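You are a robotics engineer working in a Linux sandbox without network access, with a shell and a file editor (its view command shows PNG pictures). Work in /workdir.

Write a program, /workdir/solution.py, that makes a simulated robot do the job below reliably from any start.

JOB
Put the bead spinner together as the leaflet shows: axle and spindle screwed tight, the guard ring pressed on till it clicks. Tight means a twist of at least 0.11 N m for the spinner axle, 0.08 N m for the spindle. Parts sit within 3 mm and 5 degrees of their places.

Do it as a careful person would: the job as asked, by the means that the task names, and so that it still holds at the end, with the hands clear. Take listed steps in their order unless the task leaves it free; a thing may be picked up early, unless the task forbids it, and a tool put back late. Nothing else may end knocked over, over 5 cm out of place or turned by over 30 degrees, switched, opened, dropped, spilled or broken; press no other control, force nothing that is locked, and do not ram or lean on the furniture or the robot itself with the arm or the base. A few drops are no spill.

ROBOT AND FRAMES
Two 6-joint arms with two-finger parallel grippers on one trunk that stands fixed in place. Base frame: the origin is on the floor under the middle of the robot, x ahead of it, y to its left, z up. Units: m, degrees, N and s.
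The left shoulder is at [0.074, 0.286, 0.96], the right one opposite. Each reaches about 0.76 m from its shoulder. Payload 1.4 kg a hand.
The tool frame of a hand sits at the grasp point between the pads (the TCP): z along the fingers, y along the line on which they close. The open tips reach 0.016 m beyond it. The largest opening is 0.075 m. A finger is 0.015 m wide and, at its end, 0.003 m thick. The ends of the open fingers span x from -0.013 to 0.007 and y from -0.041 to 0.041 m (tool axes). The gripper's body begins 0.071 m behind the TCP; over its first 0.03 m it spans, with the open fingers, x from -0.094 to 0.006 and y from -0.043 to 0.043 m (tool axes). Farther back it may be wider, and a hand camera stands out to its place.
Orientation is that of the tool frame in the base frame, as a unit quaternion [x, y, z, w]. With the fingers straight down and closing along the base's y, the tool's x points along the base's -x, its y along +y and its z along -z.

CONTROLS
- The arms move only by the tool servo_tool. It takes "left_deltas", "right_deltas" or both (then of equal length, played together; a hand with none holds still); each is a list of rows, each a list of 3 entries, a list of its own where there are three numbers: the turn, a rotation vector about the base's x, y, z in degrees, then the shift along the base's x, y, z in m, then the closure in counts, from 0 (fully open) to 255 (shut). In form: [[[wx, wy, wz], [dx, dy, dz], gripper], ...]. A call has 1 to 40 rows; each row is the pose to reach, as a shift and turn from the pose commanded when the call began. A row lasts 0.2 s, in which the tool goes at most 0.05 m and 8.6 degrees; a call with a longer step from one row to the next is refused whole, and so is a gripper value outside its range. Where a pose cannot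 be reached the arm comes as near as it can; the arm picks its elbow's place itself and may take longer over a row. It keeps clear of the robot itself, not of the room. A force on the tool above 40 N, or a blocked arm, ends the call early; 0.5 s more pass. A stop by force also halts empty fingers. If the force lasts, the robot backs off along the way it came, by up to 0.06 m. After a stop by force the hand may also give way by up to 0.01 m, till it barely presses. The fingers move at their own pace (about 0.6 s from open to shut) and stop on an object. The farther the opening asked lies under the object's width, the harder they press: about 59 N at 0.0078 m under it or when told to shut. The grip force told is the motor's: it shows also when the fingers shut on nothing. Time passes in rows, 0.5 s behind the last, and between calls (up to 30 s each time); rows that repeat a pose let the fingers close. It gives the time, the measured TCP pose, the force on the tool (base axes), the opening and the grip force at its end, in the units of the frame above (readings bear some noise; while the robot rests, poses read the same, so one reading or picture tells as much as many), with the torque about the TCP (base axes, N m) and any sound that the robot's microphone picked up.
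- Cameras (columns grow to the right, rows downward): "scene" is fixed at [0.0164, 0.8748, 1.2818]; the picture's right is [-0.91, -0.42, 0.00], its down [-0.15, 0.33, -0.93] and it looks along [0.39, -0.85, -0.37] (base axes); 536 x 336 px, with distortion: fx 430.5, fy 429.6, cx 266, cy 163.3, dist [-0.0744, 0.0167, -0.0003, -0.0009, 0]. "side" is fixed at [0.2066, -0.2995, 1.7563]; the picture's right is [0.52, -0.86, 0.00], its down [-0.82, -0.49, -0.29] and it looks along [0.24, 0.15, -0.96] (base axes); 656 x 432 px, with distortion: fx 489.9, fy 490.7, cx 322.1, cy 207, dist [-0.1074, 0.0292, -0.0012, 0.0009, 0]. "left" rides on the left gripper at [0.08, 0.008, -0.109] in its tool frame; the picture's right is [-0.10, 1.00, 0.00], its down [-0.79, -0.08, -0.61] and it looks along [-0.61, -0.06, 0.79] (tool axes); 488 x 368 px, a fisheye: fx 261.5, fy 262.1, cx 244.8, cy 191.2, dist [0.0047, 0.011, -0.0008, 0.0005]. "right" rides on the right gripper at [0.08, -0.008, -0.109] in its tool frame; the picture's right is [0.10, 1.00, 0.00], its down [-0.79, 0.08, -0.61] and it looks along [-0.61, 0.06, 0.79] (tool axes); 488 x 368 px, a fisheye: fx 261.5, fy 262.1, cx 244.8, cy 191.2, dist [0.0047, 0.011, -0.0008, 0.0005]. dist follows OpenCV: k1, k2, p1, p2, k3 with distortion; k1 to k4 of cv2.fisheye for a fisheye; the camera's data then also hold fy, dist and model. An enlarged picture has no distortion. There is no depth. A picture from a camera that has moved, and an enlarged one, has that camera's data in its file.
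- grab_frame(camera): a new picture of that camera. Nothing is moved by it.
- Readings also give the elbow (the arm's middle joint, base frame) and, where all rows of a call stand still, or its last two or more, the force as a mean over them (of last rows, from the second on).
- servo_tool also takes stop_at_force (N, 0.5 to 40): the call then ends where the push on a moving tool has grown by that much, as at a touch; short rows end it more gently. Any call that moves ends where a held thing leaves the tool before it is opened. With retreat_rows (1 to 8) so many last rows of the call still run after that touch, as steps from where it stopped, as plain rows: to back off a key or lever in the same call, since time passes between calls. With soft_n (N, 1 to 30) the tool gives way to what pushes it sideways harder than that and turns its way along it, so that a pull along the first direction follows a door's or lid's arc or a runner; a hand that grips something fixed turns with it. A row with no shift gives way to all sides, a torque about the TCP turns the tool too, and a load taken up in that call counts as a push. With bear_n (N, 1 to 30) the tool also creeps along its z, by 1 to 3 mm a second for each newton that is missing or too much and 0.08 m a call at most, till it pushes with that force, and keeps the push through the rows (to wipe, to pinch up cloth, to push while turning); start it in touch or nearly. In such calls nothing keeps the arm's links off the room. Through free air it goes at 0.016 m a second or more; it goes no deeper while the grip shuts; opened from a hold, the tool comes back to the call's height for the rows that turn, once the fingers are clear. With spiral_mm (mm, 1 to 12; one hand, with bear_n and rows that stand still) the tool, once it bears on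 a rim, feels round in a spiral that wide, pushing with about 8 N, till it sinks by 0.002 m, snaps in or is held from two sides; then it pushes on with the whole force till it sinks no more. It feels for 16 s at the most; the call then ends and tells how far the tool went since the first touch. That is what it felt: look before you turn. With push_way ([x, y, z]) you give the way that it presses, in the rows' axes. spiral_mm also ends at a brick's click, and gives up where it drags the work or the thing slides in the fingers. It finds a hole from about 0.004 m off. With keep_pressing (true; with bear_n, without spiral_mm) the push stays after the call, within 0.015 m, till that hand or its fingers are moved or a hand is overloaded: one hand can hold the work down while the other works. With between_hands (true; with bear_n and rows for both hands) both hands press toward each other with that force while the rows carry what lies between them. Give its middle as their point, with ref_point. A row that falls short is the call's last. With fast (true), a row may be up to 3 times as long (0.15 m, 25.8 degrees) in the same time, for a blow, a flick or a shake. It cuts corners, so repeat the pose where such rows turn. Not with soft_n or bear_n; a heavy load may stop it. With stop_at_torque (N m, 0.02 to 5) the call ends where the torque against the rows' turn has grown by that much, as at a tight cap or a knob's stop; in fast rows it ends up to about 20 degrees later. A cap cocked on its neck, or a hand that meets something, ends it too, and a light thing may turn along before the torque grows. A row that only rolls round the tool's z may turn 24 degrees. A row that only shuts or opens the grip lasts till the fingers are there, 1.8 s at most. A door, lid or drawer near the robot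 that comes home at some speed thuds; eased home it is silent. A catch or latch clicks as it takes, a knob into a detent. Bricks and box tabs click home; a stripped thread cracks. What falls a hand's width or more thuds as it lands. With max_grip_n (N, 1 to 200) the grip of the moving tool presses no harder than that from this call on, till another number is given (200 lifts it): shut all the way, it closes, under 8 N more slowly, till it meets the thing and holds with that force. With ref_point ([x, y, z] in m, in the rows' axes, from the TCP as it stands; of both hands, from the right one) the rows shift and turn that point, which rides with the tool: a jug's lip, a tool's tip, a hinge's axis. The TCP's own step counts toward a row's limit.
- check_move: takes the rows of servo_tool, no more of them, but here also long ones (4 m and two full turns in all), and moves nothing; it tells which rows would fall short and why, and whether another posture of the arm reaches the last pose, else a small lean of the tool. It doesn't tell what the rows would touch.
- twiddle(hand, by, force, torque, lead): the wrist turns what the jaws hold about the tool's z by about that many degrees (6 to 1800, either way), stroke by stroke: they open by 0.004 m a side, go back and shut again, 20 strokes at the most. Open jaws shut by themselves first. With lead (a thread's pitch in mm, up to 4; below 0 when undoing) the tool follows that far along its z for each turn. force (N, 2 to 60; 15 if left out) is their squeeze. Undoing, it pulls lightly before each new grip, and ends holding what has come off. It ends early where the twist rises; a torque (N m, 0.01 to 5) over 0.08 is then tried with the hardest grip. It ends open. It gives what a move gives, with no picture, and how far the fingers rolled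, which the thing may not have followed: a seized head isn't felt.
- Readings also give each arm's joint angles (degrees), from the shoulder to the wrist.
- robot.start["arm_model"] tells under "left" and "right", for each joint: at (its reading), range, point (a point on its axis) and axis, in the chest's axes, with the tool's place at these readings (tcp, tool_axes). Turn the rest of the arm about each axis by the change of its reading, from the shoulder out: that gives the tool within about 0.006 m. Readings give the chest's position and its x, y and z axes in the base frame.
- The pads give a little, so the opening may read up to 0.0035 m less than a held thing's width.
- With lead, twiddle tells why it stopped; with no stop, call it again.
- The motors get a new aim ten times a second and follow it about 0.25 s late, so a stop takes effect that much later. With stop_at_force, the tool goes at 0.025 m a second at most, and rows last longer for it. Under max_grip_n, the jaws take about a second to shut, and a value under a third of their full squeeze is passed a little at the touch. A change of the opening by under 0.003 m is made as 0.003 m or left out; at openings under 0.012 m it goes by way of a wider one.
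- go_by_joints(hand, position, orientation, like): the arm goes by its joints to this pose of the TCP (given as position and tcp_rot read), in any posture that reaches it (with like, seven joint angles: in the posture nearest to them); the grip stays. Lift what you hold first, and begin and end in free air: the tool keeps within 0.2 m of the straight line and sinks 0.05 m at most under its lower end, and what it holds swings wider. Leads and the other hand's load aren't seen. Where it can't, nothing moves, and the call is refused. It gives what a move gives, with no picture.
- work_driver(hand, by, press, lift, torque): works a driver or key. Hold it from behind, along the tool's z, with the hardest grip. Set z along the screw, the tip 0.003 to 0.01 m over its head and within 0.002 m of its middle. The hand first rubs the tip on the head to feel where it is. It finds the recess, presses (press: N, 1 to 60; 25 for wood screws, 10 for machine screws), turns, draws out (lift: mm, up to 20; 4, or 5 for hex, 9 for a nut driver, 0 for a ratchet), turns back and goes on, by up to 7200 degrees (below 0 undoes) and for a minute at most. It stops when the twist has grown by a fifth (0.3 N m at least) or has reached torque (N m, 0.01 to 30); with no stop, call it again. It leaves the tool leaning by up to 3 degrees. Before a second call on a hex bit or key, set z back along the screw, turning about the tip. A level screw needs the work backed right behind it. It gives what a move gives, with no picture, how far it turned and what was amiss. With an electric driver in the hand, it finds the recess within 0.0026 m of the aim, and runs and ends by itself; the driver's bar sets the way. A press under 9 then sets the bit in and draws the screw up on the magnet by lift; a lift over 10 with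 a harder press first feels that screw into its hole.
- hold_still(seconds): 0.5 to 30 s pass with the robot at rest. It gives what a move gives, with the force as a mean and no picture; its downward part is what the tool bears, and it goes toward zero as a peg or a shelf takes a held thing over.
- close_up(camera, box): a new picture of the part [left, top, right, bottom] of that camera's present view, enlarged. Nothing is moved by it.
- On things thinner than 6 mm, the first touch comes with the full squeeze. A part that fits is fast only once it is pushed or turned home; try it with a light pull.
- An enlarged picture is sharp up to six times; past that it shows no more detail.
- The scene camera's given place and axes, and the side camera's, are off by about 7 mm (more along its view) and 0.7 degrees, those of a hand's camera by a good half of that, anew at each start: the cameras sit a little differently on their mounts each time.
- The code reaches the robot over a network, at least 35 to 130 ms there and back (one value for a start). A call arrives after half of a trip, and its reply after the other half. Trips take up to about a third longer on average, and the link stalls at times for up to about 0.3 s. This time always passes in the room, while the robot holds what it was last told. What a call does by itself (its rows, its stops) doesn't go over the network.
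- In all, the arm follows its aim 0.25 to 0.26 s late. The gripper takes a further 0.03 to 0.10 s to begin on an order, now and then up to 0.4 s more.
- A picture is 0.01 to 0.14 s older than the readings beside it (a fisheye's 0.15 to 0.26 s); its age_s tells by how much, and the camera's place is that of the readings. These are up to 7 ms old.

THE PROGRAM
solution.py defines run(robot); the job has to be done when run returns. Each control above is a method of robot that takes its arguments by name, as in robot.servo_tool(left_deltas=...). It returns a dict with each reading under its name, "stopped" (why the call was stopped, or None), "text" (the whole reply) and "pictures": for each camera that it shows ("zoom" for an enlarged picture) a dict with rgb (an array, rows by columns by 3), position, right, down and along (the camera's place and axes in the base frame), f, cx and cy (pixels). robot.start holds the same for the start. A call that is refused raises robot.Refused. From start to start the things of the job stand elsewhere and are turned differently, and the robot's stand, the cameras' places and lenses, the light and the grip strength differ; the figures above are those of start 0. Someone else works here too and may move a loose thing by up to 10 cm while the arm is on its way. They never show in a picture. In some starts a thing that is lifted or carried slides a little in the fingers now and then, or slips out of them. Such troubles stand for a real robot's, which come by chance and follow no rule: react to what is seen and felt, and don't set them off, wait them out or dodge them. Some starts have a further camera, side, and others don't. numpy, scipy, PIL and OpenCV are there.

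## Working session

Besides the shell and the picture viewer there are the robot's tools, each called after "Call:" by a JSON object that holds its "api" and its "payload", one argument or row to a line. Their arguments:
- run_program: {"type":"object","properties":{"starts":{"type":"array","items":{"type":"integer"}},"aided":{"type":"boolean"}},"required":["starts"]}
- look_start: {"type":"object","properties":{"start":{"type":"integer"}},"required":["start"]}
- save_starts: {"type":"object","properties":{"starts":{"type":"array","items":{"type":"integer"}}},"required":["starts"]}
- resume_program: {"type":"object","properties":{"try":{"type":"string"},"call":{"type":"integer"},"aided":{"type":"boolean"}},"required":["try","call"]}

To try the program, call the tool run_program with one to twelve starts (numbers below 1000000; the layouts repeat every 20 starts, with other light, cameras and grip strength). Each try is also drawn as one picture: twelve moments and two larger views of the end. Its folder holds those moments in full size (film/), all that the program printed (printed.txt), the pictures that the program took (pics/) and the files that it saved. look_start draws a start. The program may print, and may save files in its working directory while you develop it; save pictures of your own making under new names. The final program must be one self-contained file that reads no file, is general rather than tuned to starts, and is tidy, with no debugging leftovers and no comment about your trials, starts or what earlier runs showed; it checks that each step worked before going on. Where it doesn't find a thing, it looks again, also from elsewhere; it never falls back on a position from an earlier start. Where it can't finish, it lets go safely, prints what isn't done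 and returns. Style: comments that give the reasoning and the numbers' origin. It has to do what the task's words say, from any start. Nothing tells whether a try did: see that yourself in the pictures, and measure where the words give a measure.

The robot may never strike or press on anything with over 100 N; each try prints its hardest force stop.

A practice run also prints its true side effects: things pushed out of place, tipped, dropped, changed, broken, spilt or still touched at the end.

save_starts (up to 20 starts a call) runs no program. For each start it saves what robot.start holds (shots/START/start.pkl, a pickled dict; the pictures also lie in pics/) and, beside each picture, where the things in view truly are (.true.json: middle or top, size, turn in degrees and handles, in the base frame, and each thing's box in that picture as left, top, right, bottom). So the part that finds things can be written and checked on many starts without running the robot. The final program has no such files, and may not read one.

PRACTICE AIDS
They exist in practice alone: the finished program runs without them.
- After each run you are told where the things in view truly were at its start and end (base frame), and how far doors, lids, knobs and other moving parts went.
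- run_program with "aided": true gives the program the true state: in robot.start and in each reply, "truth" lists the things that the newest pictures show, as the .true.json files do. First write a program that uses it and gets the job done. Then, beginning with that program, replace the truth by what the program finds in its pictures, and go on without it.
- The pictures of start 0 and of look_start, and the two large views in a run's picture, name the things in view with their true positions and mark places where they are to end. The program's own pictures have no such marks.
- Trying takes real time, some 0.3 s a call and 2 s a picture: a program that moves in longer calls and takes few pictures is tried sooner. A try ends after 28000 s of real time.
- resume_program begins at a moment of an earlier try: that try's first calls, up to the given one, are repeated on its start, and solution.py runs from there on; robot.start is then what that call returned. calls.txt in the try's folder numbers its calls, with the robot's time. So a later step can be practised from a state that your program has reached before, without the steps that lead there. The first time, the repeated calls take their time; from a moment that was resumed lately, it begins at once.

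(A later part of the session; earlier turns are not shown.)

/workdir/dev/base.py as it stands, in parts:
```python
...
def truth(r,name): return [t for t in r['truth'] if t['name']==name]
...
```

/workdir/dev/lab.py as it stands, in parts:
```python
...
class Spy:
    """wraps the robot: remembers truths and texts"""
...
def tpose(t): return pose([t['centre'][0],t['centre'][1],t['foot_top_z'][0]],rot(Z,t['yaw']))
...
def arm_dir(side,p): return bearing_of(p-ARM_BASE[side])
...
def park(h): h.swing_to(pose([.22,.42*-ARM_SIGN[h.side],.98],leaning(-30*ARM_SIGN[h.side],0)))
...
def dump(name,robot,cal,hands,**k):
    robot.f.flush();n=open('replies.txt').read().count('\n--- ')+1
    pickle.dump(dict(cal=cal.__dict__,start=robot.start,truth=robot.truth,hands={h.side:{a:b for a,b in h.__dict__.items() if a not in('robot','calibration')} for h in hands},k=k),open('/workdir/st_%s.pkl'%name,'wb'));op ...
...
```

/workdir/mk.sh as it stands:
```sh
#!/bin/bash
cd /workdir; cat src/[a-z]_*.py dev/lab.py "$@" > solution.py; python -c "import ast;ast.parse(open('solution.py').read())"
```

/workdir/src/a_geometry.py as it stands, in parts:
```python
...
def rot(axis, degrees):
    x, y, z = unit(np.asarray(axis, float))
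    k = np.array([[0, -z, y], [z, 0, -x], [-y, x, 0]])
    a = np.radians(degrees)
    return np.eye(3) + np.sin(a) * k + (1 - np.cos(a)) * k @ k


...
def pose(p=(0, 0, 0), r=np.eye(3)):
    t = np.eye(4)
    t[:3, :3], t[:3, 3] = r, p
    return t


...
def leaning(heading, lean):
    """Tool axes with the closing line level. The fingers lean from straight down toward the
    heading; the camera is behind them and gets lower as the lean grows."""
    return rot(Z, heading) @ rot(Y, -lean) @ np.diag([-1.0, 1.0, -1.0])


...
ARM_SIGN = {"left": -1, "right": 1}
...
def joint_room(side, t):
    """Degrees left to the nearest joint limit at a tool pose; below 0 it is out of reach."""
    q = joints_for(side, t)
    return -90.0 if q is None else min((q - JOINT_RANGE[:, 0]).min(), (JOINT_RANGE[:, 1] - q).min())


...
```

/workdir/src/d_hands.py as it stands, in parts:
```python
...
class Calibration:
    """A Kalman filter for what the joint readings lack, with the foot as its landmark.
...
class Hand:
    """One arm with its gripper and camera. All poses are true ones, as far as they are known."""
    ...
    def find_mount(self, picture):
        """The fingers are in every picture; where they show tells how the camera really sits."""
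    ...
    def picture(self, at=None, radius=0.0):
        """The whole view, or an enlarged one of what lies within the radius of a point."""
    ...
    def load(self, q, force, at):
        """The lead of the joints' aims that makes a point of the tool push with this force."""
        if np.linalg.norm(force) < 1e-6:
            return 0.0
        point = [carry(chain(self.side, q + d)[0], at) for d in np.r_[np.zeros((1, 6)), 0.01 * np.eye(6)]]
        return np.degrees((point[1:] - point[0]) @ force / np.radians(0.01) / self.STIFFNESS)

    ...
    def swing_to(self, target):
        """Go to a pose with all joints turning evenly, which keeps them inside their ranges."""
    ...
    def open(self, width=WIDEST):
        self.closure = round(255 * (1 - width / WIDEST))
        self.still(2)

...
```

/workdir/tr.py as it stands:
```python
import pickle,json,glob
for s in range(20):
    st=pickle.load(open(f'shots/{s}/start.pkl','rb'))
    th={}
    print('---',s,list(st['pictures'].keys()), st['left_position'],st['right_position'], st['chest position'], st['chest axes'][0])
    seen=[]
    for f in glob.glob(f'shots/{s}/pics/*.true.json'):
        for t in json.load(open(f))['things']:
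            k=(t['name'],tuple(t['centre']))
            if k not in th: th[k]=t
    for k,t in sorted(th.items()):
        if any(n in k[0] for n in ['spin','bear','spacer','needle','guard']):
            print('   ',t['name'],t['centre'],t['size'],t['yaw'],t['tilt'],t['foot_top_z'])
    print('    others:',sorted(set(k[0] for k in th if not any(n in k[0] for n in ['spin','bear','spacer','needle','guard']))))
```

View /workdir/start0/pics/000_side.png

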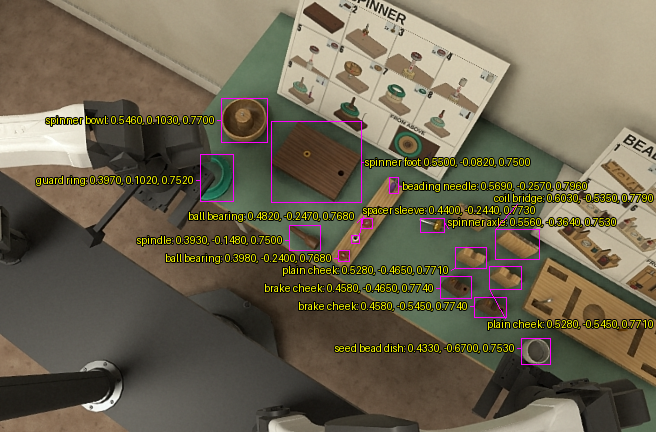

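View /workdir/start0/pics/000_left.png

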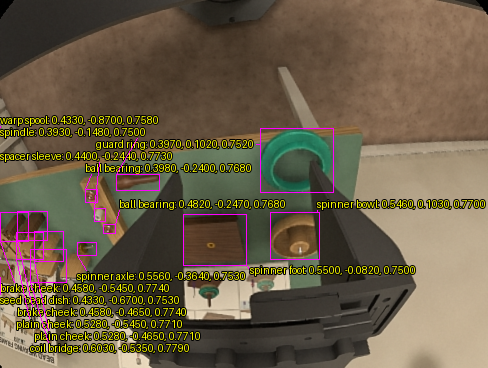

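```bash
cd /workdir && python tr.py | cut -c1-150 | grep -v others | awk '/^---/{print $1,$2; next}{print}' | sed 's/    //' | cut -c1-110 | python3 -c "
import sys,re
for l in sys.stdin:
    l=l.rstrip()
    if l.startswith('---'): print();print(l,end=' ');continue
    m=re.match(r'(.*?) \[(.*?)\] \[(.*?)\] (\S+) (\S+)',l)
    n=m.group(1).split()[-1][:4];c=[float(v) for v in m.group(2).split(',')]
    print('%s(%d,%d%s)'%(n,c[0]*1000,c[1]*1000,',y%d'%float(m.group(4)) if n in('foot','need') else ''),end=' ')
"; cat mont.py; cat ov.sh; ls shots/0/pics; cat shots/0/pics/*left.true.json | head -50
```

```text
--- 0 bear(398,-240) bear(482,-247) need(569,-257,y105) ring(397,102) slee(440,-244) spin(393,-148) axle(556,-364) bowl(546,103) foot(550,-82,y-90) 
--- 1 bear(378,-210) bear(461,-223) need(547,-238,y101) ring(392,118) slee(419,-216) spin(367,-86) axle(395,3) bowl(519,178) foot(510,-37,y-86) 
--- 2 bear(274,-211) bear(358,-206) need(445,-203,y114) ring(287,155) slee(316,-209) spin(237,-42) axle(324,-274) bowl(431,178) foot(369,-37,y-72) 
--- 3 bear(328,-280) bear(412,-280) need(499,-282,y110) ring(339,61) slee(370,-280) spin(367,-385) axle(291,-169) bowl(483,38) foot(446,-145,y-85) 
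--- 4 bear(428,-230) bear(512,-230) need(599,-232,y110) ring(441,70) slee(470,-230) spin(388,-294) axle(484,-325) bowl(567,113) foot(536,-102,y-92) 
--- 5 bear(372,-279) bear(456,-271) need(543,-266,y115) ring(365,-6) slee(414,-275) spin(336,-152) axle(422,-192) bowl(514,104) foot(514,-72,y-90) 
--- 6 bear(279,-271) bear(363,-273) need(450,-276,y109) ring(268,-85) slee(321,-272) spin(418,-387) axle(283,-220) bowl(357,70) foot(404,-105,y-87) 
--- 7 bear(354,-54) bear(437,-64) need(524,-76,y104) ring(372,268) slee(395,-59) spin(365,63) axle(373,-147) bowl(518,249) foot(512,93,y95) 
--- 8 bear(427,-121) bear(511,-120) need(599,-121,y111) ring(450,169) slee(469,-120) spin(428,61) axle(516,-210) bowl(577,226) foot(562,7,y-93) 
--- 9 bear(378,-80) bear(462,-80) need(549,-82,y110) ring(365,217) slee(420,-80) spin(381,-4) axle(404,-172) bowl(508,263) foot(490,54,y-90) 
--- 10 bear(304,-276) bear(388,-274) need(476,-275,y111) ring(331,64) slee(346,-275) spin(296,-159) axle(335,-83) bowl(459,86) foot(464,-97,y-87) 
--- 11 bear(249,-213) bear(333,-209) need(420,-207,y113) ring(291,118) slee(291,-211) spin(292,-95) axle(277,-7) bowl(419,128) foot(417,-59,y-83) 
--- 12 bear(430,-124) bear(514,-125) need(601,-128,y110) ring(423,91) slee(472,-125) spin(413,-42) axle(480,-210) bowl(461,235) foot(568,29,y-93) 
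--- 13 bear(356,-197) bear(439,-205) need(526,-217,y104) ring(387,66) slee(398,-201) spin(381,-51) axle(481,-290) bowl(519,103) foot(513,-73,y-90) 
--- 14 bear(372,-272) bear(456,-277) need(543,-285,y106) ring(385,99) slee(414,-274) spin(393,-138) axle(364,-23) bowl(525,126) foot(514,-91,y-92) 
--- 15 bear(407,-170) bear(490,-178) need(577,-188,y105) ring(418,151) slee(448,-174) spin(411,15) axle(411,-84) bowl(562,131) foot(556,-39,y-87) 
--- 16 bear(286,-148) bear(367,-168) need(452,-191,y96) ring(262,81) slee(327,-158) spin(304,217) axle(256,-23) bowl(420,214) foot(419,41,y-90) 
--- 17 bear(428,-180) bear(512,-180) need(599,-182,y110) ring(413,55) slee(470,-180) spin(498,220) axle(488,-278) bowl(583,138) foot(554,-22,y-91) 
--- 18 bear(314,-121) bear(397,-133) need(483,-147,y102) ring(335,122) slee(355,-127) spin(353,8) axle(393,-224) bowl(468,225) foot(476,51,y-90) 
--- 19 bear(429,-246) bear(513,-250) need(600,-256,y107) ring(422,98) slee(471,-248) spin(429,-46) axle(389,-361) bowl(566,77) foot(567,-106,y-93) import sys
from PIL import Image, ImageDraw
def mont(files,out,cols=2,scale=1.0,label=True):
    ims=[Image.open(f).convert('RGB') if isinstance(f,str) else Image.fromarray(f) for f in files]
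    ims=[i.resize((int(i.width*scale),int(i.height*scale)),Image.LANCZOS) for i in ims]
    w=max(i.width for i in ims);h=max(i.height for i in ims)
    rows=(len(ims)+cols-1)//cols
    M=Image.new('RGB',(w*cols,h*rows))
    d=ImageDraw.Draw(M)
    for k,i in enumerate(ims):
        M.paste(i,((k%cols)*w,(k//cols)*h))
        if label: d.text(((k%cols)*w+3,(k//cols)*h+3),files[k][-32:] if isinstance(files[k],str) else str(k),fill=(255,255,0))
    M.save(out)
if __name__=='__main__':
    mont(sys.argv[4:],sys.argv[1],int(sys.argv[2]),float(sys.argv[3]))
#!/bin/bash
# ov.sh run out cols scale idx...
cd /workdir; d=$(ls -d runs/$1* | head -1); o=$2; c=$3; s=$4; shift 4
python mont.py v/$o.png $c $s $(for i in "$@"; do printf "$d/o%03d.jpg " $i; done) >/dev/null
000_left.json
000_left.png
000_left.true.json
000_right.json
000_right.png
000_right.true.json
000_scene.json
000_scene.png
000_scene.true.json
000_side.json
000_side.png
000_side.true.json
{"time_s": 0.0, "things": [{"name": "spinner foot", "centre": [0.55, -0.082, 0.75], "size": [0.162, 0.116, 0.021], "yaw": -90.0, "tilt": 0, "foot_top_z": [0.74, 0.761], "box": [183, 214, 246, 265]}, {"name": "ball bearing", "centre": [0.482, -0.247, 0.768], "size": [0.022, 0.022, 0.007], "yaw": 85.0, "tilt": 0, "foot_top_z": [0.765, 0.772], "box": [103, 224, 115, 233]}, {"name": "ball bearing", "centre": [0.398, -0.24, 0.768], "size": [0.022, 0.022, 0.007], "yaw": 85.0, "tilt": 0, "foot_top_z": [0.765, 0.772], "box": [85, 189, 97, 202]}, {"name": "spacer sleeve", "centre": [0.44, -0.244, 0.773], "size": [0.014, 0.014, 0.016], "yaw": 85.0, "tilt": 0, "foot_top_z": [0.765, 0.781], "box": [94, 208, 105, 221]}, {"name": "spinner bowl", "centre": [0.546, 0.103, 0.77], "size": [0.1, 0.1, 0.059], "yaw": 86.0, "tilt": 0, "foot_top_z": [0.74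, 0.799], "box": [270, 212, 319, 259]}, {"name": "beading needle", "centre": [0.569, -0.257, 0.796], "size": [0.012, 0.026, 0.103], "yaw": 105.0, "tilt": 0, "foot_top_z": [0.744, 0.847]}, {"name": "spinner axle", "centre": [0.556, -0.364, 0.753], "size": [0.026, 0.026, 0.054], "yaw": 120.0, "tilt": 90, "foot_top_z": [0.74, 0.766], "box": [77, 242, 96, 255]}, {"name": "guard ring", "centre": [0.397, 0.102, 0.752], "size": [0.107, 0.107, 0.024], "yaw": 81.0, "tilt": 0, "foot_top_z": [0.74, 0.764], "box": [260, 128, 333, 192]}, {"name": "spindle", "centre": [0.393, -0.148, 0.75], "size": [0.024, 0.024, 0.072], "yaw": 144.0, "tilt": 97, "foot_top_z": [0.731, 0.768], "box": [116, 174, 159, 190]}, {"name": "brake cheek", "centre": [0.458, -0.545, 0.774], "size": [0.044, 0.015, 0.068], "yaw": -87.0, "tilt": 0, "foot_top_z": [0.74, 0.807], "box": [0, 212, 28, 241]}, {"name": "seed bead dish", "centre": [0.433, -0.67, 0.753], "size": [0.048, 0.048, 0.026], "yaw": 90.0, "tilt": 0, "foot_top_z": [0.74, 0.766], "box": [-20, 205, -2, 225]}, {"name": "brake cheek", "centre": [0.458, -0.465, 0.774], "size": [0.044, 0.015, 0.068], "yaw": -93.0, "tilt": 0, "foot_top_z": [0.74, 0.807], "box": [17, 211, 47, 240]}, {"name": "plain cheek", "centre": [0.528, -0.545, 0.771], "size": [0.044, 0.015, 0.062], "yaw": -94.0, "tilt": 0, "foot_top_z": [0.74, 0.802], "box": [16, 232, 43, 259]}, {"name": "plain cheek", "centre": [0.528, -0.465, 0.771], "size": [0.044, 0.015, 0.062], "yaw": -86.0, "tilt": 0, "foot_top_z": [0.74, 0.802], "box": [34, 231, 63, 261]}, {"name": "warp spool", "centre": [0.433, -0.87, 0.758], "size": [0.028, 0.028, 0.036], "yaw": 90.0, "tilt": 0, "foot_top_z": [0.74, 0.776], "box": [-45, 211, -32, 227]}, {"name": "coil bridge", "centre": [0.603, -0.535, 0.779], "size": [0.015,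 0.07, 0.078], "yaw": -3.0, "tilt": 0, "foot_top_z": [0.74, 0.818], "box": [30, 249, 66, 282]}]}
```

```bash
cd /workdir && python -c "
import pickle,numpy as np,cv2
ims=[]
for s in range(20):
    st=pickle.load(open(f'shots/{s}/start.pkl','rb'))
    print(s,st['left_position'],st['right_position'],list(st['pictures']))
    im=np.hstack([st['pictures'][k]['rgb'] for k in ('right','left')]).copy();cv2.putText(im,str(s),(10,30),0,1,(255,255,0),2);ims.append(im)
for k in range(2):
    a=np.vstack([np.hstack(ims[k*10+2*i:k*10+2*i+2]) for i in range(5)])
    cv2.imwrite('v/starts%d.png'%k,a[...,::-1])
"
```

```text
0 [0.2685, 0.0544, 0.96] [0.2571, -0.5881, 0.9612] ['scene', 'right', 'left', 'side']
1 [0.3053, 0.136, 0.985] [0.2507, -0.4769, 0.9592] ['scene', 'right', 'left', 'side']
2 [0.2668, 0.0548, 0.9612] [0.3252, -0.2239, 0.9608] ['scene', 'right', 'left', 'side']
3 [0.2736, 0.0056, 0.9617] [0.2812, -0.3609, 0.9609] ['scene', 'right', 'left', 'side']
4 [0.2712, 0.0258, 0.9617] [0.3034, -0.2524, 1.0258] ['scene', 'right', 'left', 'side']
5 [0.2681, 0.0592, 0.9607] [0.3266, -0.2217, 0.9606] ['scene', 'right', 'left', 'side']
6 [0.2712, -0.0216, 0.96] [0.2517, -0.303, 0.9604] ['scene', 'right', 'left', 'side']
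7 [0.2991, 0.1489, 0.9986] [0.2779, -0.4382, 1.0143] ['scene', 'right', 'left', 'side']
8 [0.315, 0.1151, 0.9612] [0.2594, -0.4648, 0.9589] ['scene', 'right', 'left', 'side']
9 [0.3518, 0.1785, 0.9601] [0.3132, -0.1142, 0.9605] ['scene', 'right', 'left', 'side']
10 [0.2676, 0.0516, 1.0043] [0.3271, -0.2219, 0.9606] ['scene', 'right', 'left', 'side']
11 [0.2682, 0.0555, 0.9612] [0.3381, -0.2023, 0.9602] ['scene', 'right', 'left', 'side']
12 [0.3192, 0.0984, 0.9609] [0.308, -0.131, 1.0084] ['scene', 'right', 'left', 'side']
13 [0.2629, 0.0695, 0.9935] [0.3274, -0.2205, 0.9608] ['scene', 'right', 'left', 'side']
14 [0.3173, 0.1008, 0.961] [0.365, -0.2337, 0.9598] ['scene', 'right', 'left', 'side']
15 [0.2578, 0.0914, 1.0056] [0.3356, -0.2085, 0.9604] ['scene', 'right', 'left', 'side']
16 [0.343, 0.1942, 0.9601] [0.2664, -0.0613, 0.9601] ['scene', 'right', 'left', 'side']
17 [0.251, 0.1095, 1.023] [0.3497, -0.1846, 0.9601] ['scene', 'right', 'left', 'side']
18 [0.254, 0.0974, 1.0089] [0.3176, -0.1052, 0.9604] ['scene', 'right', 'left', 'side']
19 [0.2685, 0.0485, 0.9616] [0.3076, -0.2492, 1.0187] ['scene', 'right', 'left', 'side']
```

View /workdir/v/starts0.png

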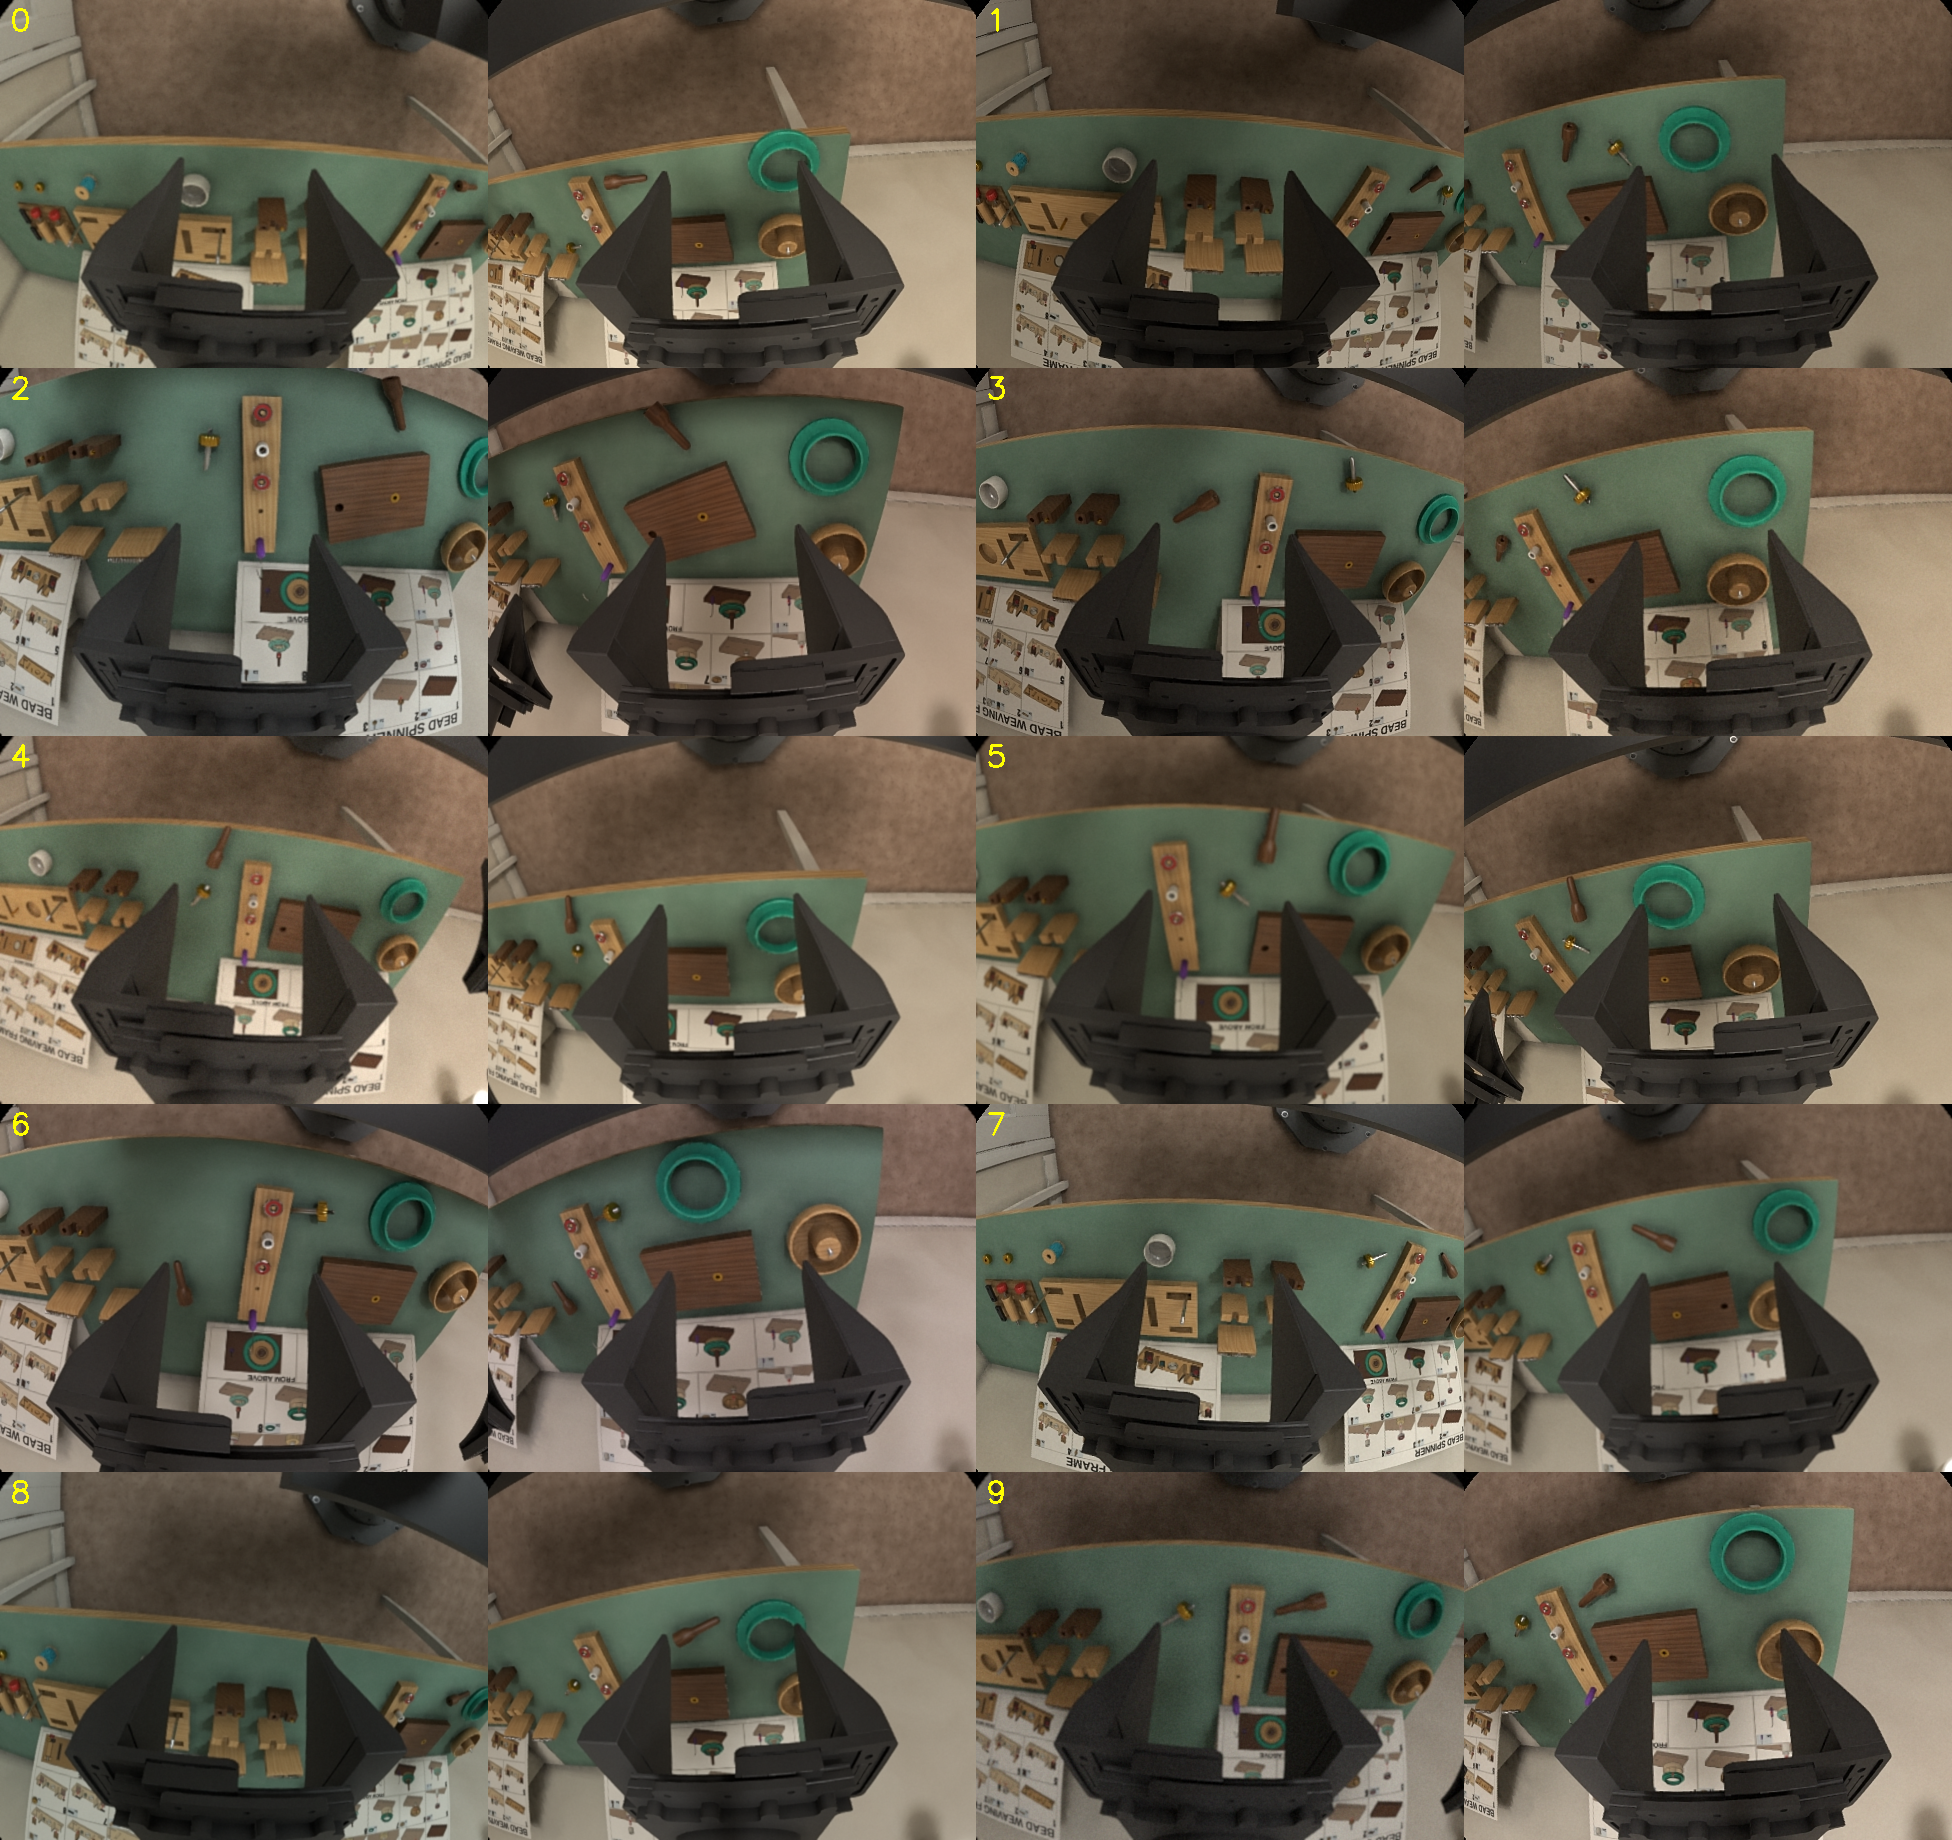

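```bash
cd /workdir && cat runs/0[0-3]*/replies.txt | grep -v -E '^(left|right|chest|t:|---)' | sed -E 's/[0-9.-]+/N/g' | sort | uniq -c | sort -rn | cut -c1-330 | head -24; cat dev/body.py; python - <<'E'
import pickle
d=pickle.load(open('/workdir/v/body.pkl','rb'));print(type(d),len(d),[ (type(x),len(x)) for x in d] if len(d)<5 else d[0])
E
ls runs/030*/pics | tail -3; cat $(ls runs/030*/pics/*zoom*.json | tail -1) | cut -c1-600
```

```text
    192 N times; it has an f, cx and cy of its own
    115 taken
     12 every row is in reach
      1 the right tool went since the first touch: [N, N, N]
      1 stopped in row N (right hand): the force on the tool changed by as much as was asked; the commanded pose now lies on the row's line, as far along as the tool got
      1 heard: snap
import sys,re,pickle;sys.path.insert(0,'/workdir/dev')
exec(open('/workdir/src/a_geometry.py').read())
np.set_printoptions(precision=3,suppress=True,linewidth=170)
D=pickle.load(open('/workdir/v/body.pkl','rb'));free=[];hit=[];why={}
for P,t in D:
    m=re.search(r'\(row (\d+): ([^;]*); short by ([\d.]+) m',t)
    if not m: free+=P;continue
    k=int(m[1])-1;why[m[2]]=why.get(m[2],0)+1
    free+=P[:k]
    if 'body' in m[2] and k>0 and float(m[3])<.012: hit.append(shifted(P[k],min(float(m[3]),.01)*X))
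if __name__=='__main__':
    print(why,len(free),len(hit))
    rows=[]
    for T in hit:
        q=joints_for('right',T);t,l=chain('right',q);cam=carry(T,[.08,-.008,-.109]);lean=np.degrees(np.arctan2(-T[2,0],-T[2,2]))
        rows.append([lean,bearing_of(T[:3,1])-90,*T[:3,3],*cam,*l[1],*l[2]])
    rows=np.array(rows);rows=rows[np.lexsort((rows[:,3],rows[:,4].round(2),rows[:,0].round()))]
    for r in rows[::2]: print('%4d %5d'%(r[0].round(),wrap(r[1])),r[2:5],r[5:8],r[8:11],r[11:])
<class 'list'> 392 ([array([[-0.88328888,  0.46882913,  0.        ,  0.46      ],
       [ 0.46882913,  0.88328888,  0.        , -0.08693184],
       [ 0.        ,  0.        , -1.        ,  0.8       ],
       [ 0.        ,  0.        ,  0.        ,  1.        ]]), array([[-0.88328888,  0.46882913,  0.        ,  0.45      ],
       [ 0.46882913,  0.88328888,  0.        , -0.08693184],
       [ 0.        ,  0.        , -1.        ,  0.8       ],
       [ 0.        ,  0.        ,  0.        ,  1.        ]]), array([[-0.88328888,  0.46882913,  0.        ,  0.44      ],
       [ 0.46882913,  0.88328888,  0.        , -0.08693184],
       [ 0.        ,  0.        , -1.        ,  0.8       ],
       [ 0.        ,  0.        ,  0.        ,  1.        ]]), array([[-0.88328888,  0.46882913,  0.        ,  0.43      ],
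       [ 0.46882913,  0.88328888,  0.        , -0.08693184],
       [ 0.        ,  0.        , -1.        ,  0.8       ],
       [ 0.        ,  0.        ,  0.        ,  1.        ]]), array([[-0.88328888,  0.46882913,  0.        ,  0.42      ],
       [ 0.46882913,  0.88328888,  0.        , -0.08693184],
       [ 0.        ,  0.        , -1.        ,  0.8       ],
       [ 0.        ,  0.        ,  0.        ,  1.        ]]), array([[-0.88328888,  0.46882913,  0.        ,  0.41      ],
       [ 0.46882913,  0.88328888,  0.        , -0.08693184],
       [ 0.        ,  0.        , -1.        ,  0.8       ],
       [ 0.        ,  0.        ,  0.        ,  1.        ]]), array([[-0.88328888,  0.46882913,  0.        ,  0.4       ],
       [ 0.46882913,  0.88328888,  0.        , -0.08693184],
       [ 0.        ,  0.        , -1.        ,  0.8       ],
       [ 0.        ,  0.        ,  0.        ,  1.        ]]), array([[-0.88328888,  0.46882913,  0.        ,  0.39      ],
       [ 0.46882913,  0.88328888,  0.        , -0.08693184],
       [ 0.        ,  0.        , -1.        ,  0.8       ],
       [ 0.        ,  0.        ,  0.        ,  1.        ]]), array([[-0.88328888,  0.46882913,  0.        ,  0.38      ],
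       [ 0.46882913,  0.88328888,  0.        , -0.08693184],
       [ 0.        ,  0.        , -1.        ,  0.8       ],
       [ 0.        ,  0.        ,  0.        ,  1.        ]]), array([[-0.88328888,  0.46882913,  0.        ,  0.37      ],
       [ 0.46882913,  0.88328888,  0.        , -0.08693184],
       [ 0.        ,  0.        , -1.        ,  0.8       ],
       [ 0.        ,  0.        ,  0.        ,  1.        ]]), array([[-0.88328888,  0.46882913,  0.        ,  0.36      ],
       [ 0.46882913,  0.88328888,  0.        , -0.08693184],
       [ 0.        ,  0.        , -1.        ,  0.8       ],
       [ 0.        ,  0.        ,  0.        ,  1.        ]]), array([[-0.88328888,  0.46882913,  0.        ,  0.35      ],
       [ 0.46882913,  0.88328888,  0.        , -0.08693184],
       [ 0.        ,  0.        , -1.        ,  0.8       ],
       [ 0.        ,  0.        ,  0.        ,  1.        ]]), array([[-0.88328888,  0.46882913,  0.        ,  0.34      ],
       [ 0.46882913,  0.88328888,  0.        , -0.08693184],
       [ 0.        ,  0.        , -1.        ,  0.8       ],
       [ 0.        ,  0.        ,  0.        ,  1.        ]]), array([[-0.88328888,  0.46882913,  0.        ,  0.33      ],
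       [ 0.46882913,  0.88328888,  0.        , -0.08693184],
       [ 0.        ,  0.        , -1.        ,  0.8       ],
       [ 0.        ,  0.        ,  0.        ,  1.        ]]), array([[-0.88328888,  0.46882913,  0.        ,  0.32      ],
       [ 0.46882913,  0.88328888,  0.        , -0.08693184],
       [ 0.        ,  0.        , -1.        ,  0.8       ],
       [ 0.        ,  0.        ,  0.        ,  1.        ]]), array([[-0.88328888,  0.46882913,  0.        ,  0.31      ],
       [ 0.46882913,  0.88328888,  0.        , -0.08693184],
       [ 0.        ,  0.        , -1.        ,  0.8       ],
       [ 0.        ,  0.        ,  0.        ,  1.        ]]), array([[-0.88328888,  0.46882913,  0.        ,  0.3       ],
       [ 0.46882913,  0.88328888,  0.        , -0.08693184],
       [ 0.        ,  0.        , -1.        ,  0.8       ],
       [ 0.        ,  0.        ,  0.        ,  1.        ]]), array([[-0.88328888,  0.46882913,  0.        ,  0.29      ],
       [ 0.46882913,  0.88328888,  0.        , -0.08693184],
       [ 0.        ,  0.        , -1.        ,  0.8       ],
       [ 0.        ,  0.        ,  0.        ,  1.        ]]), array([[-0.88328888,  0.46882913,  0.        ,  0.28      ],
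       [ 0.46882913,  0.88328888,  0.        , -0.08693184],
       [ 0.        ,  0.        , -1.        ,  0.8       ],
       [ 0.        ,  0.        ,  0.        ,  1.        ]]), array([[-0.88328888,  0.46882913,  0.        ,  0.27      ],
       [ 0.46882913,  0.88328888,  0.        , -0.08693184],
       [ 0.        ,  0.        , -1.        ,  0.8       ],
       [ 0.        ,  0.        ,  0.        ,  1.        ]]), array([[-0.88328888,  0.46882913,  0.        ,  0.26      ],
       [ 0.46882913,  0.88328888,  0.        , -0.08693184],
       [ 0.        ,  0.        , -1.        ,  0.8       ],
       [ 0.        ,  0.        ,  0.        ,  1.        ]]), array([[-0.88328888,  0.46882913,  0.        ,  0.25      ],
       [ 0.46882913,  0.88328888,  0.        , -0.08693184],
       [ 0.        ,  0.        , -1.        ,  0.8       ],
       [ 0.        ,  0.        ,  0.        ,  1.        ]]), array([[-0.88328888,  0.46882913,  0.        ,  0.24      ],
       [ 0.46882913,  0.88328888,  0.        , -0.08693184],
       [ 0.        ,  0.        , -1.        ,  0.8       ],
       [ 0.        ,  0.        ,  0.        ,  1.        ]]), array([[-0.88328888,  0.46882913,  0.        ,  0.23      ],
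       [ 0.46882913,  0.88328888,  0.        , -0.08693184],
       [ 0.        ,  0.        , -1.        ,  0.8       ],
       [ 0.        ,  0.        ,  0.        ,  1.        ]]), array([[-0.88328888,  0.46882913,  0.        ,  0.22      ],
       [ 0.46882913,  0.88328888,  0.        , -0.08693184],
       [ 0.        ,  0.        , -1.        ,  0.8       ],
       [ 0.        ,  0.        ,  0.        ,  1.        ]]), array([[-0.88328888,  0.46882913,  0.        ,  0.21      ],
       [ 0.46882913,  0.88328888,  0.        , -0.08693184],
       [ 0.        ,  0.        , -1.        ,  0.8       ],
       [ 0.        ,  0.        ,  0.        ,  1.        ]]), array([[-0.88328888,  0.46882913,  0.        ,  0.2       ],
       [ 0.46882913,  0.88328888,  0.        , -0.08693184],
       [ 0.        ,  0.        , -1.        ,  0.8       ],
       [ 0.        ,  0.        ,  0.        ,  1.        ]]), array([[-0.88328888,  0.46882913,  0.        ,  0.19      ],
       [ 0.46882913,  0.88328888,  0.        , -0.08693184],
       [ 0.        ,  0.        , -1.        ,  0.8       ],
       [ 0.        ,  0.        ,  0.        ,  1.        ]]), array([[-0.88328888,  0.46882913,  0.        ,  0.18      ],
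       [ 0.46882913,  0.88328888,  0.        , -0.08693184],
       [ 0.        ,  0.        , -1.        ,  0.8       ],
       [ 0.        ,  0.        ,  0.        ,  1.        ]]), array([[-0.88328888,  0.46882913,  0.        ,  0.17      ],
       [ 0.46882913,  0.88328888,  0.        , -0.08693184],
       [ 0.        ,  0.        , -1.        ,  0.8       ],
       [ 0.        ,  0.        ,  0.        ,  1.        ]]), array([[-0.88328888,  0.46882913,  0.        ,  0.16      ],
       [ 0.46882913,  0.88328888,  0.        , -0.08693184],
       [ 0.        ,  0.        , -1.        ,  0.8       ],
       [ 0.        ,  0.        ,  0.        ,  1.        ]]), array([[-0.88328888,  0.46882913,  0.        ,  0.15      ],
       [ 0.46882913,  0.88328888,  0.        , -0.08693184],
       [ 0.        ,  0.        , -1.        ,  0.8       ],
       [ 0.        ,  0.        ,  0.        ,  1.        ]]), array([[-0.88328888,  0.46882913,  0.        ,  0.14      ],
       [ 0.46882913,  0.88328888,  0.        , -0.08693184],
       [ 0.        ,  0.        , -1.        ,  0.8       ],
       [ 0.        ,  0.        ,  0.        ,  1.        ]]), array([[-0.88328888,  0.46882913,  0.        ,  0.13      ],
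       [ 0.46882913,  0.88328888,  0.        , -0.08693184],
       [ 0.        ,  0.        , -1.        ,  0.8       ],
       [ 0.        ,  0.        ,  0.        ,  1.        ]]), array([[-0.88328888,  0.46882913,  0.        ,  0.12      ],
       [ 0.46882913,  0.88328888,  0.        , -0.08693184],
       [ 0.        ,  0.        , -1.        ,  0.8       ],
       [ 0.        ,  0.        ,  0.        ,  1.        ]]), array([[-0.88328888,  0.46882913,  0.        ,  0.11      ],
       [ 0.46882913,  0.88328888,  0.        , -0.08693184],
       [ 0.        ,  0.        , -1.        ,  0.8       ],
       [ 0.        ,  0.        ,  0.        ,  1.        ]])], "right hand would fall short: row 28, 29, 30, 31, 32, 33, 34, 35, 36 (row 28: the arm would meet the robot's body; short by 0.009 m and 0.0 degrees; no clear posture reaches the last pose from here)")
683_zoom.png
690_zoom.json
690_zoom.png
{"position": [0.4636, -0.2143, 0.9243], "right": [-0.9979, -0.0469, -0.0451], "down": [-0.0558, 0.2597, 0.9641], "along": [-0.0335, 0.9645, -0.2618], "f": 507.5, "cx": 235.4, "cy": 376.8, "age_s": 0.207}
```

```bash
cd /workdir && grep -h -i -E "short|meet" runs/*/replies.txt runs/*/printed.txt 2>/dev/null | sed -E 's/[0-9.-]+/N/g' | sort | uniq -c | sort -rn | cut -c1-260 | head -8; grep -h -A14 -m1 -- "--- servo_tool" runs/030*/replies.txt | cut -c1-160; python -c "
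from PIL import Image;import glob
print(set(Image.open(f).size for f in glob.glob('/workdir/runs/030*/pics/*zoom.png')))"; cat runs/023*/printed.txt | tail -12 | cut -c1-200
```

```text
      3 right hand out of reach, approached as far as the arm can: row N (row N: the arm would meet the robot's body; short by N m and N degrees)
      1 right hand would fall short: row N, N, N, N, N, N (row N: the arm would meet the other arm; short by N m and N degrees; no clear posture reaches the last pose from here; it does with the tool turned by [N, N, N] degrees about the base axes)
      1 R right hand would fall short: row N, N, N, N, N, N (row N: the arm would meet the other arm; short by N m and N degrees; no clear posture reaches the last pose from here; it does with the to
      1 N N N N N right hand would fall short: row N, N, N, N, N, N, N, N, N, N (row N: the arm would meet the robot's body; short by N m and N degrees; no clear posture reaches the last pose from here) ['stopped', 'text', 'right hand would fall short', 'truth
      1 N N N N N right hand would fall short: row N, N, N, N, N, N, N, N, N (row N: the arm would meet the robot's body; short by N m and N degrees; no clear posture reaches the last pose from here) ['stopped', 'text', 'right hand would fall short', 'truth', 
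      1 N N N N N right hand would fall short: row N, N (row N: the arm would meet the robot's body; short by N m and N degrees; no clear posture reaches the last pose from here; it does with the tool turned by [N, N, N] degrees about the base axes) ['stopped'
      1    up t N p [ N N  N] F [N  N  N] Tq [N, N, N] w N g N  right hand out of reach, approached as far as the arm can: row N (row N: the arm would meet the robot's body; short by N m and N degrees)
--- servo_tool {'right_deltas': (3, array([0., 0., 0.]), array([0., 0., 0.]), 255), 'max_grip_n': 40}
t: 674.1
left_position: [0.2259, 0.4204, 0.982]
left_tcp_rot: [-0.289, 0.957, 0.006, 0.017]
left_wrist_force: [0.9, 0.3, 0.3]
left_mean force: [0.56, 0.16, 0.0]
left_wrist_torque: [0.02, 0.02, 0.02]
left_gripper_width: 0.074
left_grip_force: 0.0
left_joint angles: [-35.5, -6.9, 0.0, 110.3, 74.6, 90.1, -1.9]
left_elbow: [0.0511, 0.293, 1.222]
right_position: [0.4575, -0.0808, 0.8898]
right_tcp_rot: [-0.597, 0.737, 0.209, 0.239]
right_wrist_force: [-0.6, 0.4, 0.7]
right_mean force: [-1.16, -0.42, -0.26]
{(488, 488)}
   at 0.052 [-1.38  0.44 52.13] [-0.5 -0.6  0.6]
   at 0.047 [-1.18  0.45 46.29] [0.4 0.5 1.9]
   at 0.048 [-1.66  0.9  47.  ] [ 3.   2.1 -0.7]
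[]
   T ball bearing [0.461, -0.08, 0.801] yaw 104.0 tilt 0 [0.797, 0.804] 
   T ball bearing [0.461, -0.08, 0.778] yaw 120.0 tilt 0 [0.774, 0.781] 
   T spacer sleeve [0.461, -0.079, 0.789] yaw 120.0 tilt 0 [0.781, 0.797] 
   T spinner axle [0.461, -0.08, 0.779] yaw -143.0 tilt 0 [0.752, 0.807] 
   T spinner foot [0.457, -0.102, 0.75] yaw -100.0 tilt 0 [0.74, 0.761] 
skip
 foot left gap [ 2.09 -6.32  5.9  -1.17  0.31  3.83] sup 0.94/160 left [-0.46 -0.38  0.01 -0.09 -0.09  0.04] sd [0.11 0.25 0.28 0.17 0.31 0.11]
 foot left gap [-3.59  1.82  0.68 -0.37  0.84  0.51] sup 0.92/160 left [-0.21  0.14  0.22 -0.28  0.24 -0.05] sd [0.21 0.12 0.23 0.25 0.21 0.17]
```

```bash
cd /workdir && rm -f st_s[0-9]*.pkl st_peck*.pkl && cat > dev/y1.py <<'E'
def lookout(side, point, turn, distance=0.32):
    for lean in range(5,60,5):
        r=leaning(arm_dir(side,point)+turn,lean)
        t=pose(point-r@(np.array([.08,0,-.109])+distance*rot(Y,-25)@Z),r)
        if joint_room(side,t)>6 and t[0,3]>.24: return t
def run(robot):
    robot=Spy(robot);cal=Calibration();H={s:Hand(robot,s,cal) for s in('left','right')};D=[]
    def shot(h,tag):
        v=h.picture();h.find_mount(v.lens)
        D.append(dict(side=h.side,tag=tag,lens={k:x for k,x in v.lens.items()},read=h.read.copy(),opening=h.opening,mount=h.mount,given=h.given_mount,tint=h.tint,ms=h.mount_support))
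    park(H['right']);h=H['left']
    h.swing_to(pose([.34,.06,1.02],leaning(-20,8)));shot(h,'over')
    F=tpose(robot.truth['spinner foot'][0])[:3,3]
    for s in('left','right'):
        h=H[s];k=-ARM_SIGN[s]
        for dx,dy,turn in((-.06,.18,0),(-.06,.07,35),(-.03,0,-30)):
            t=lookout(s,F+[dx,k*dy,0],k*turn)
            if t is None: print('none',s,dy);continue
            h.swing_to(t);shot(h,'survey')
        if s=='left': park(h)
    pickle.dump(dict(views=D,truth=robot.truth),open('survey.pkl','wb'));print(robot.t,[round(d['ms'],2) for d in D])
E
./mk.sh dev/y1.py
```

```text
(no output)
```

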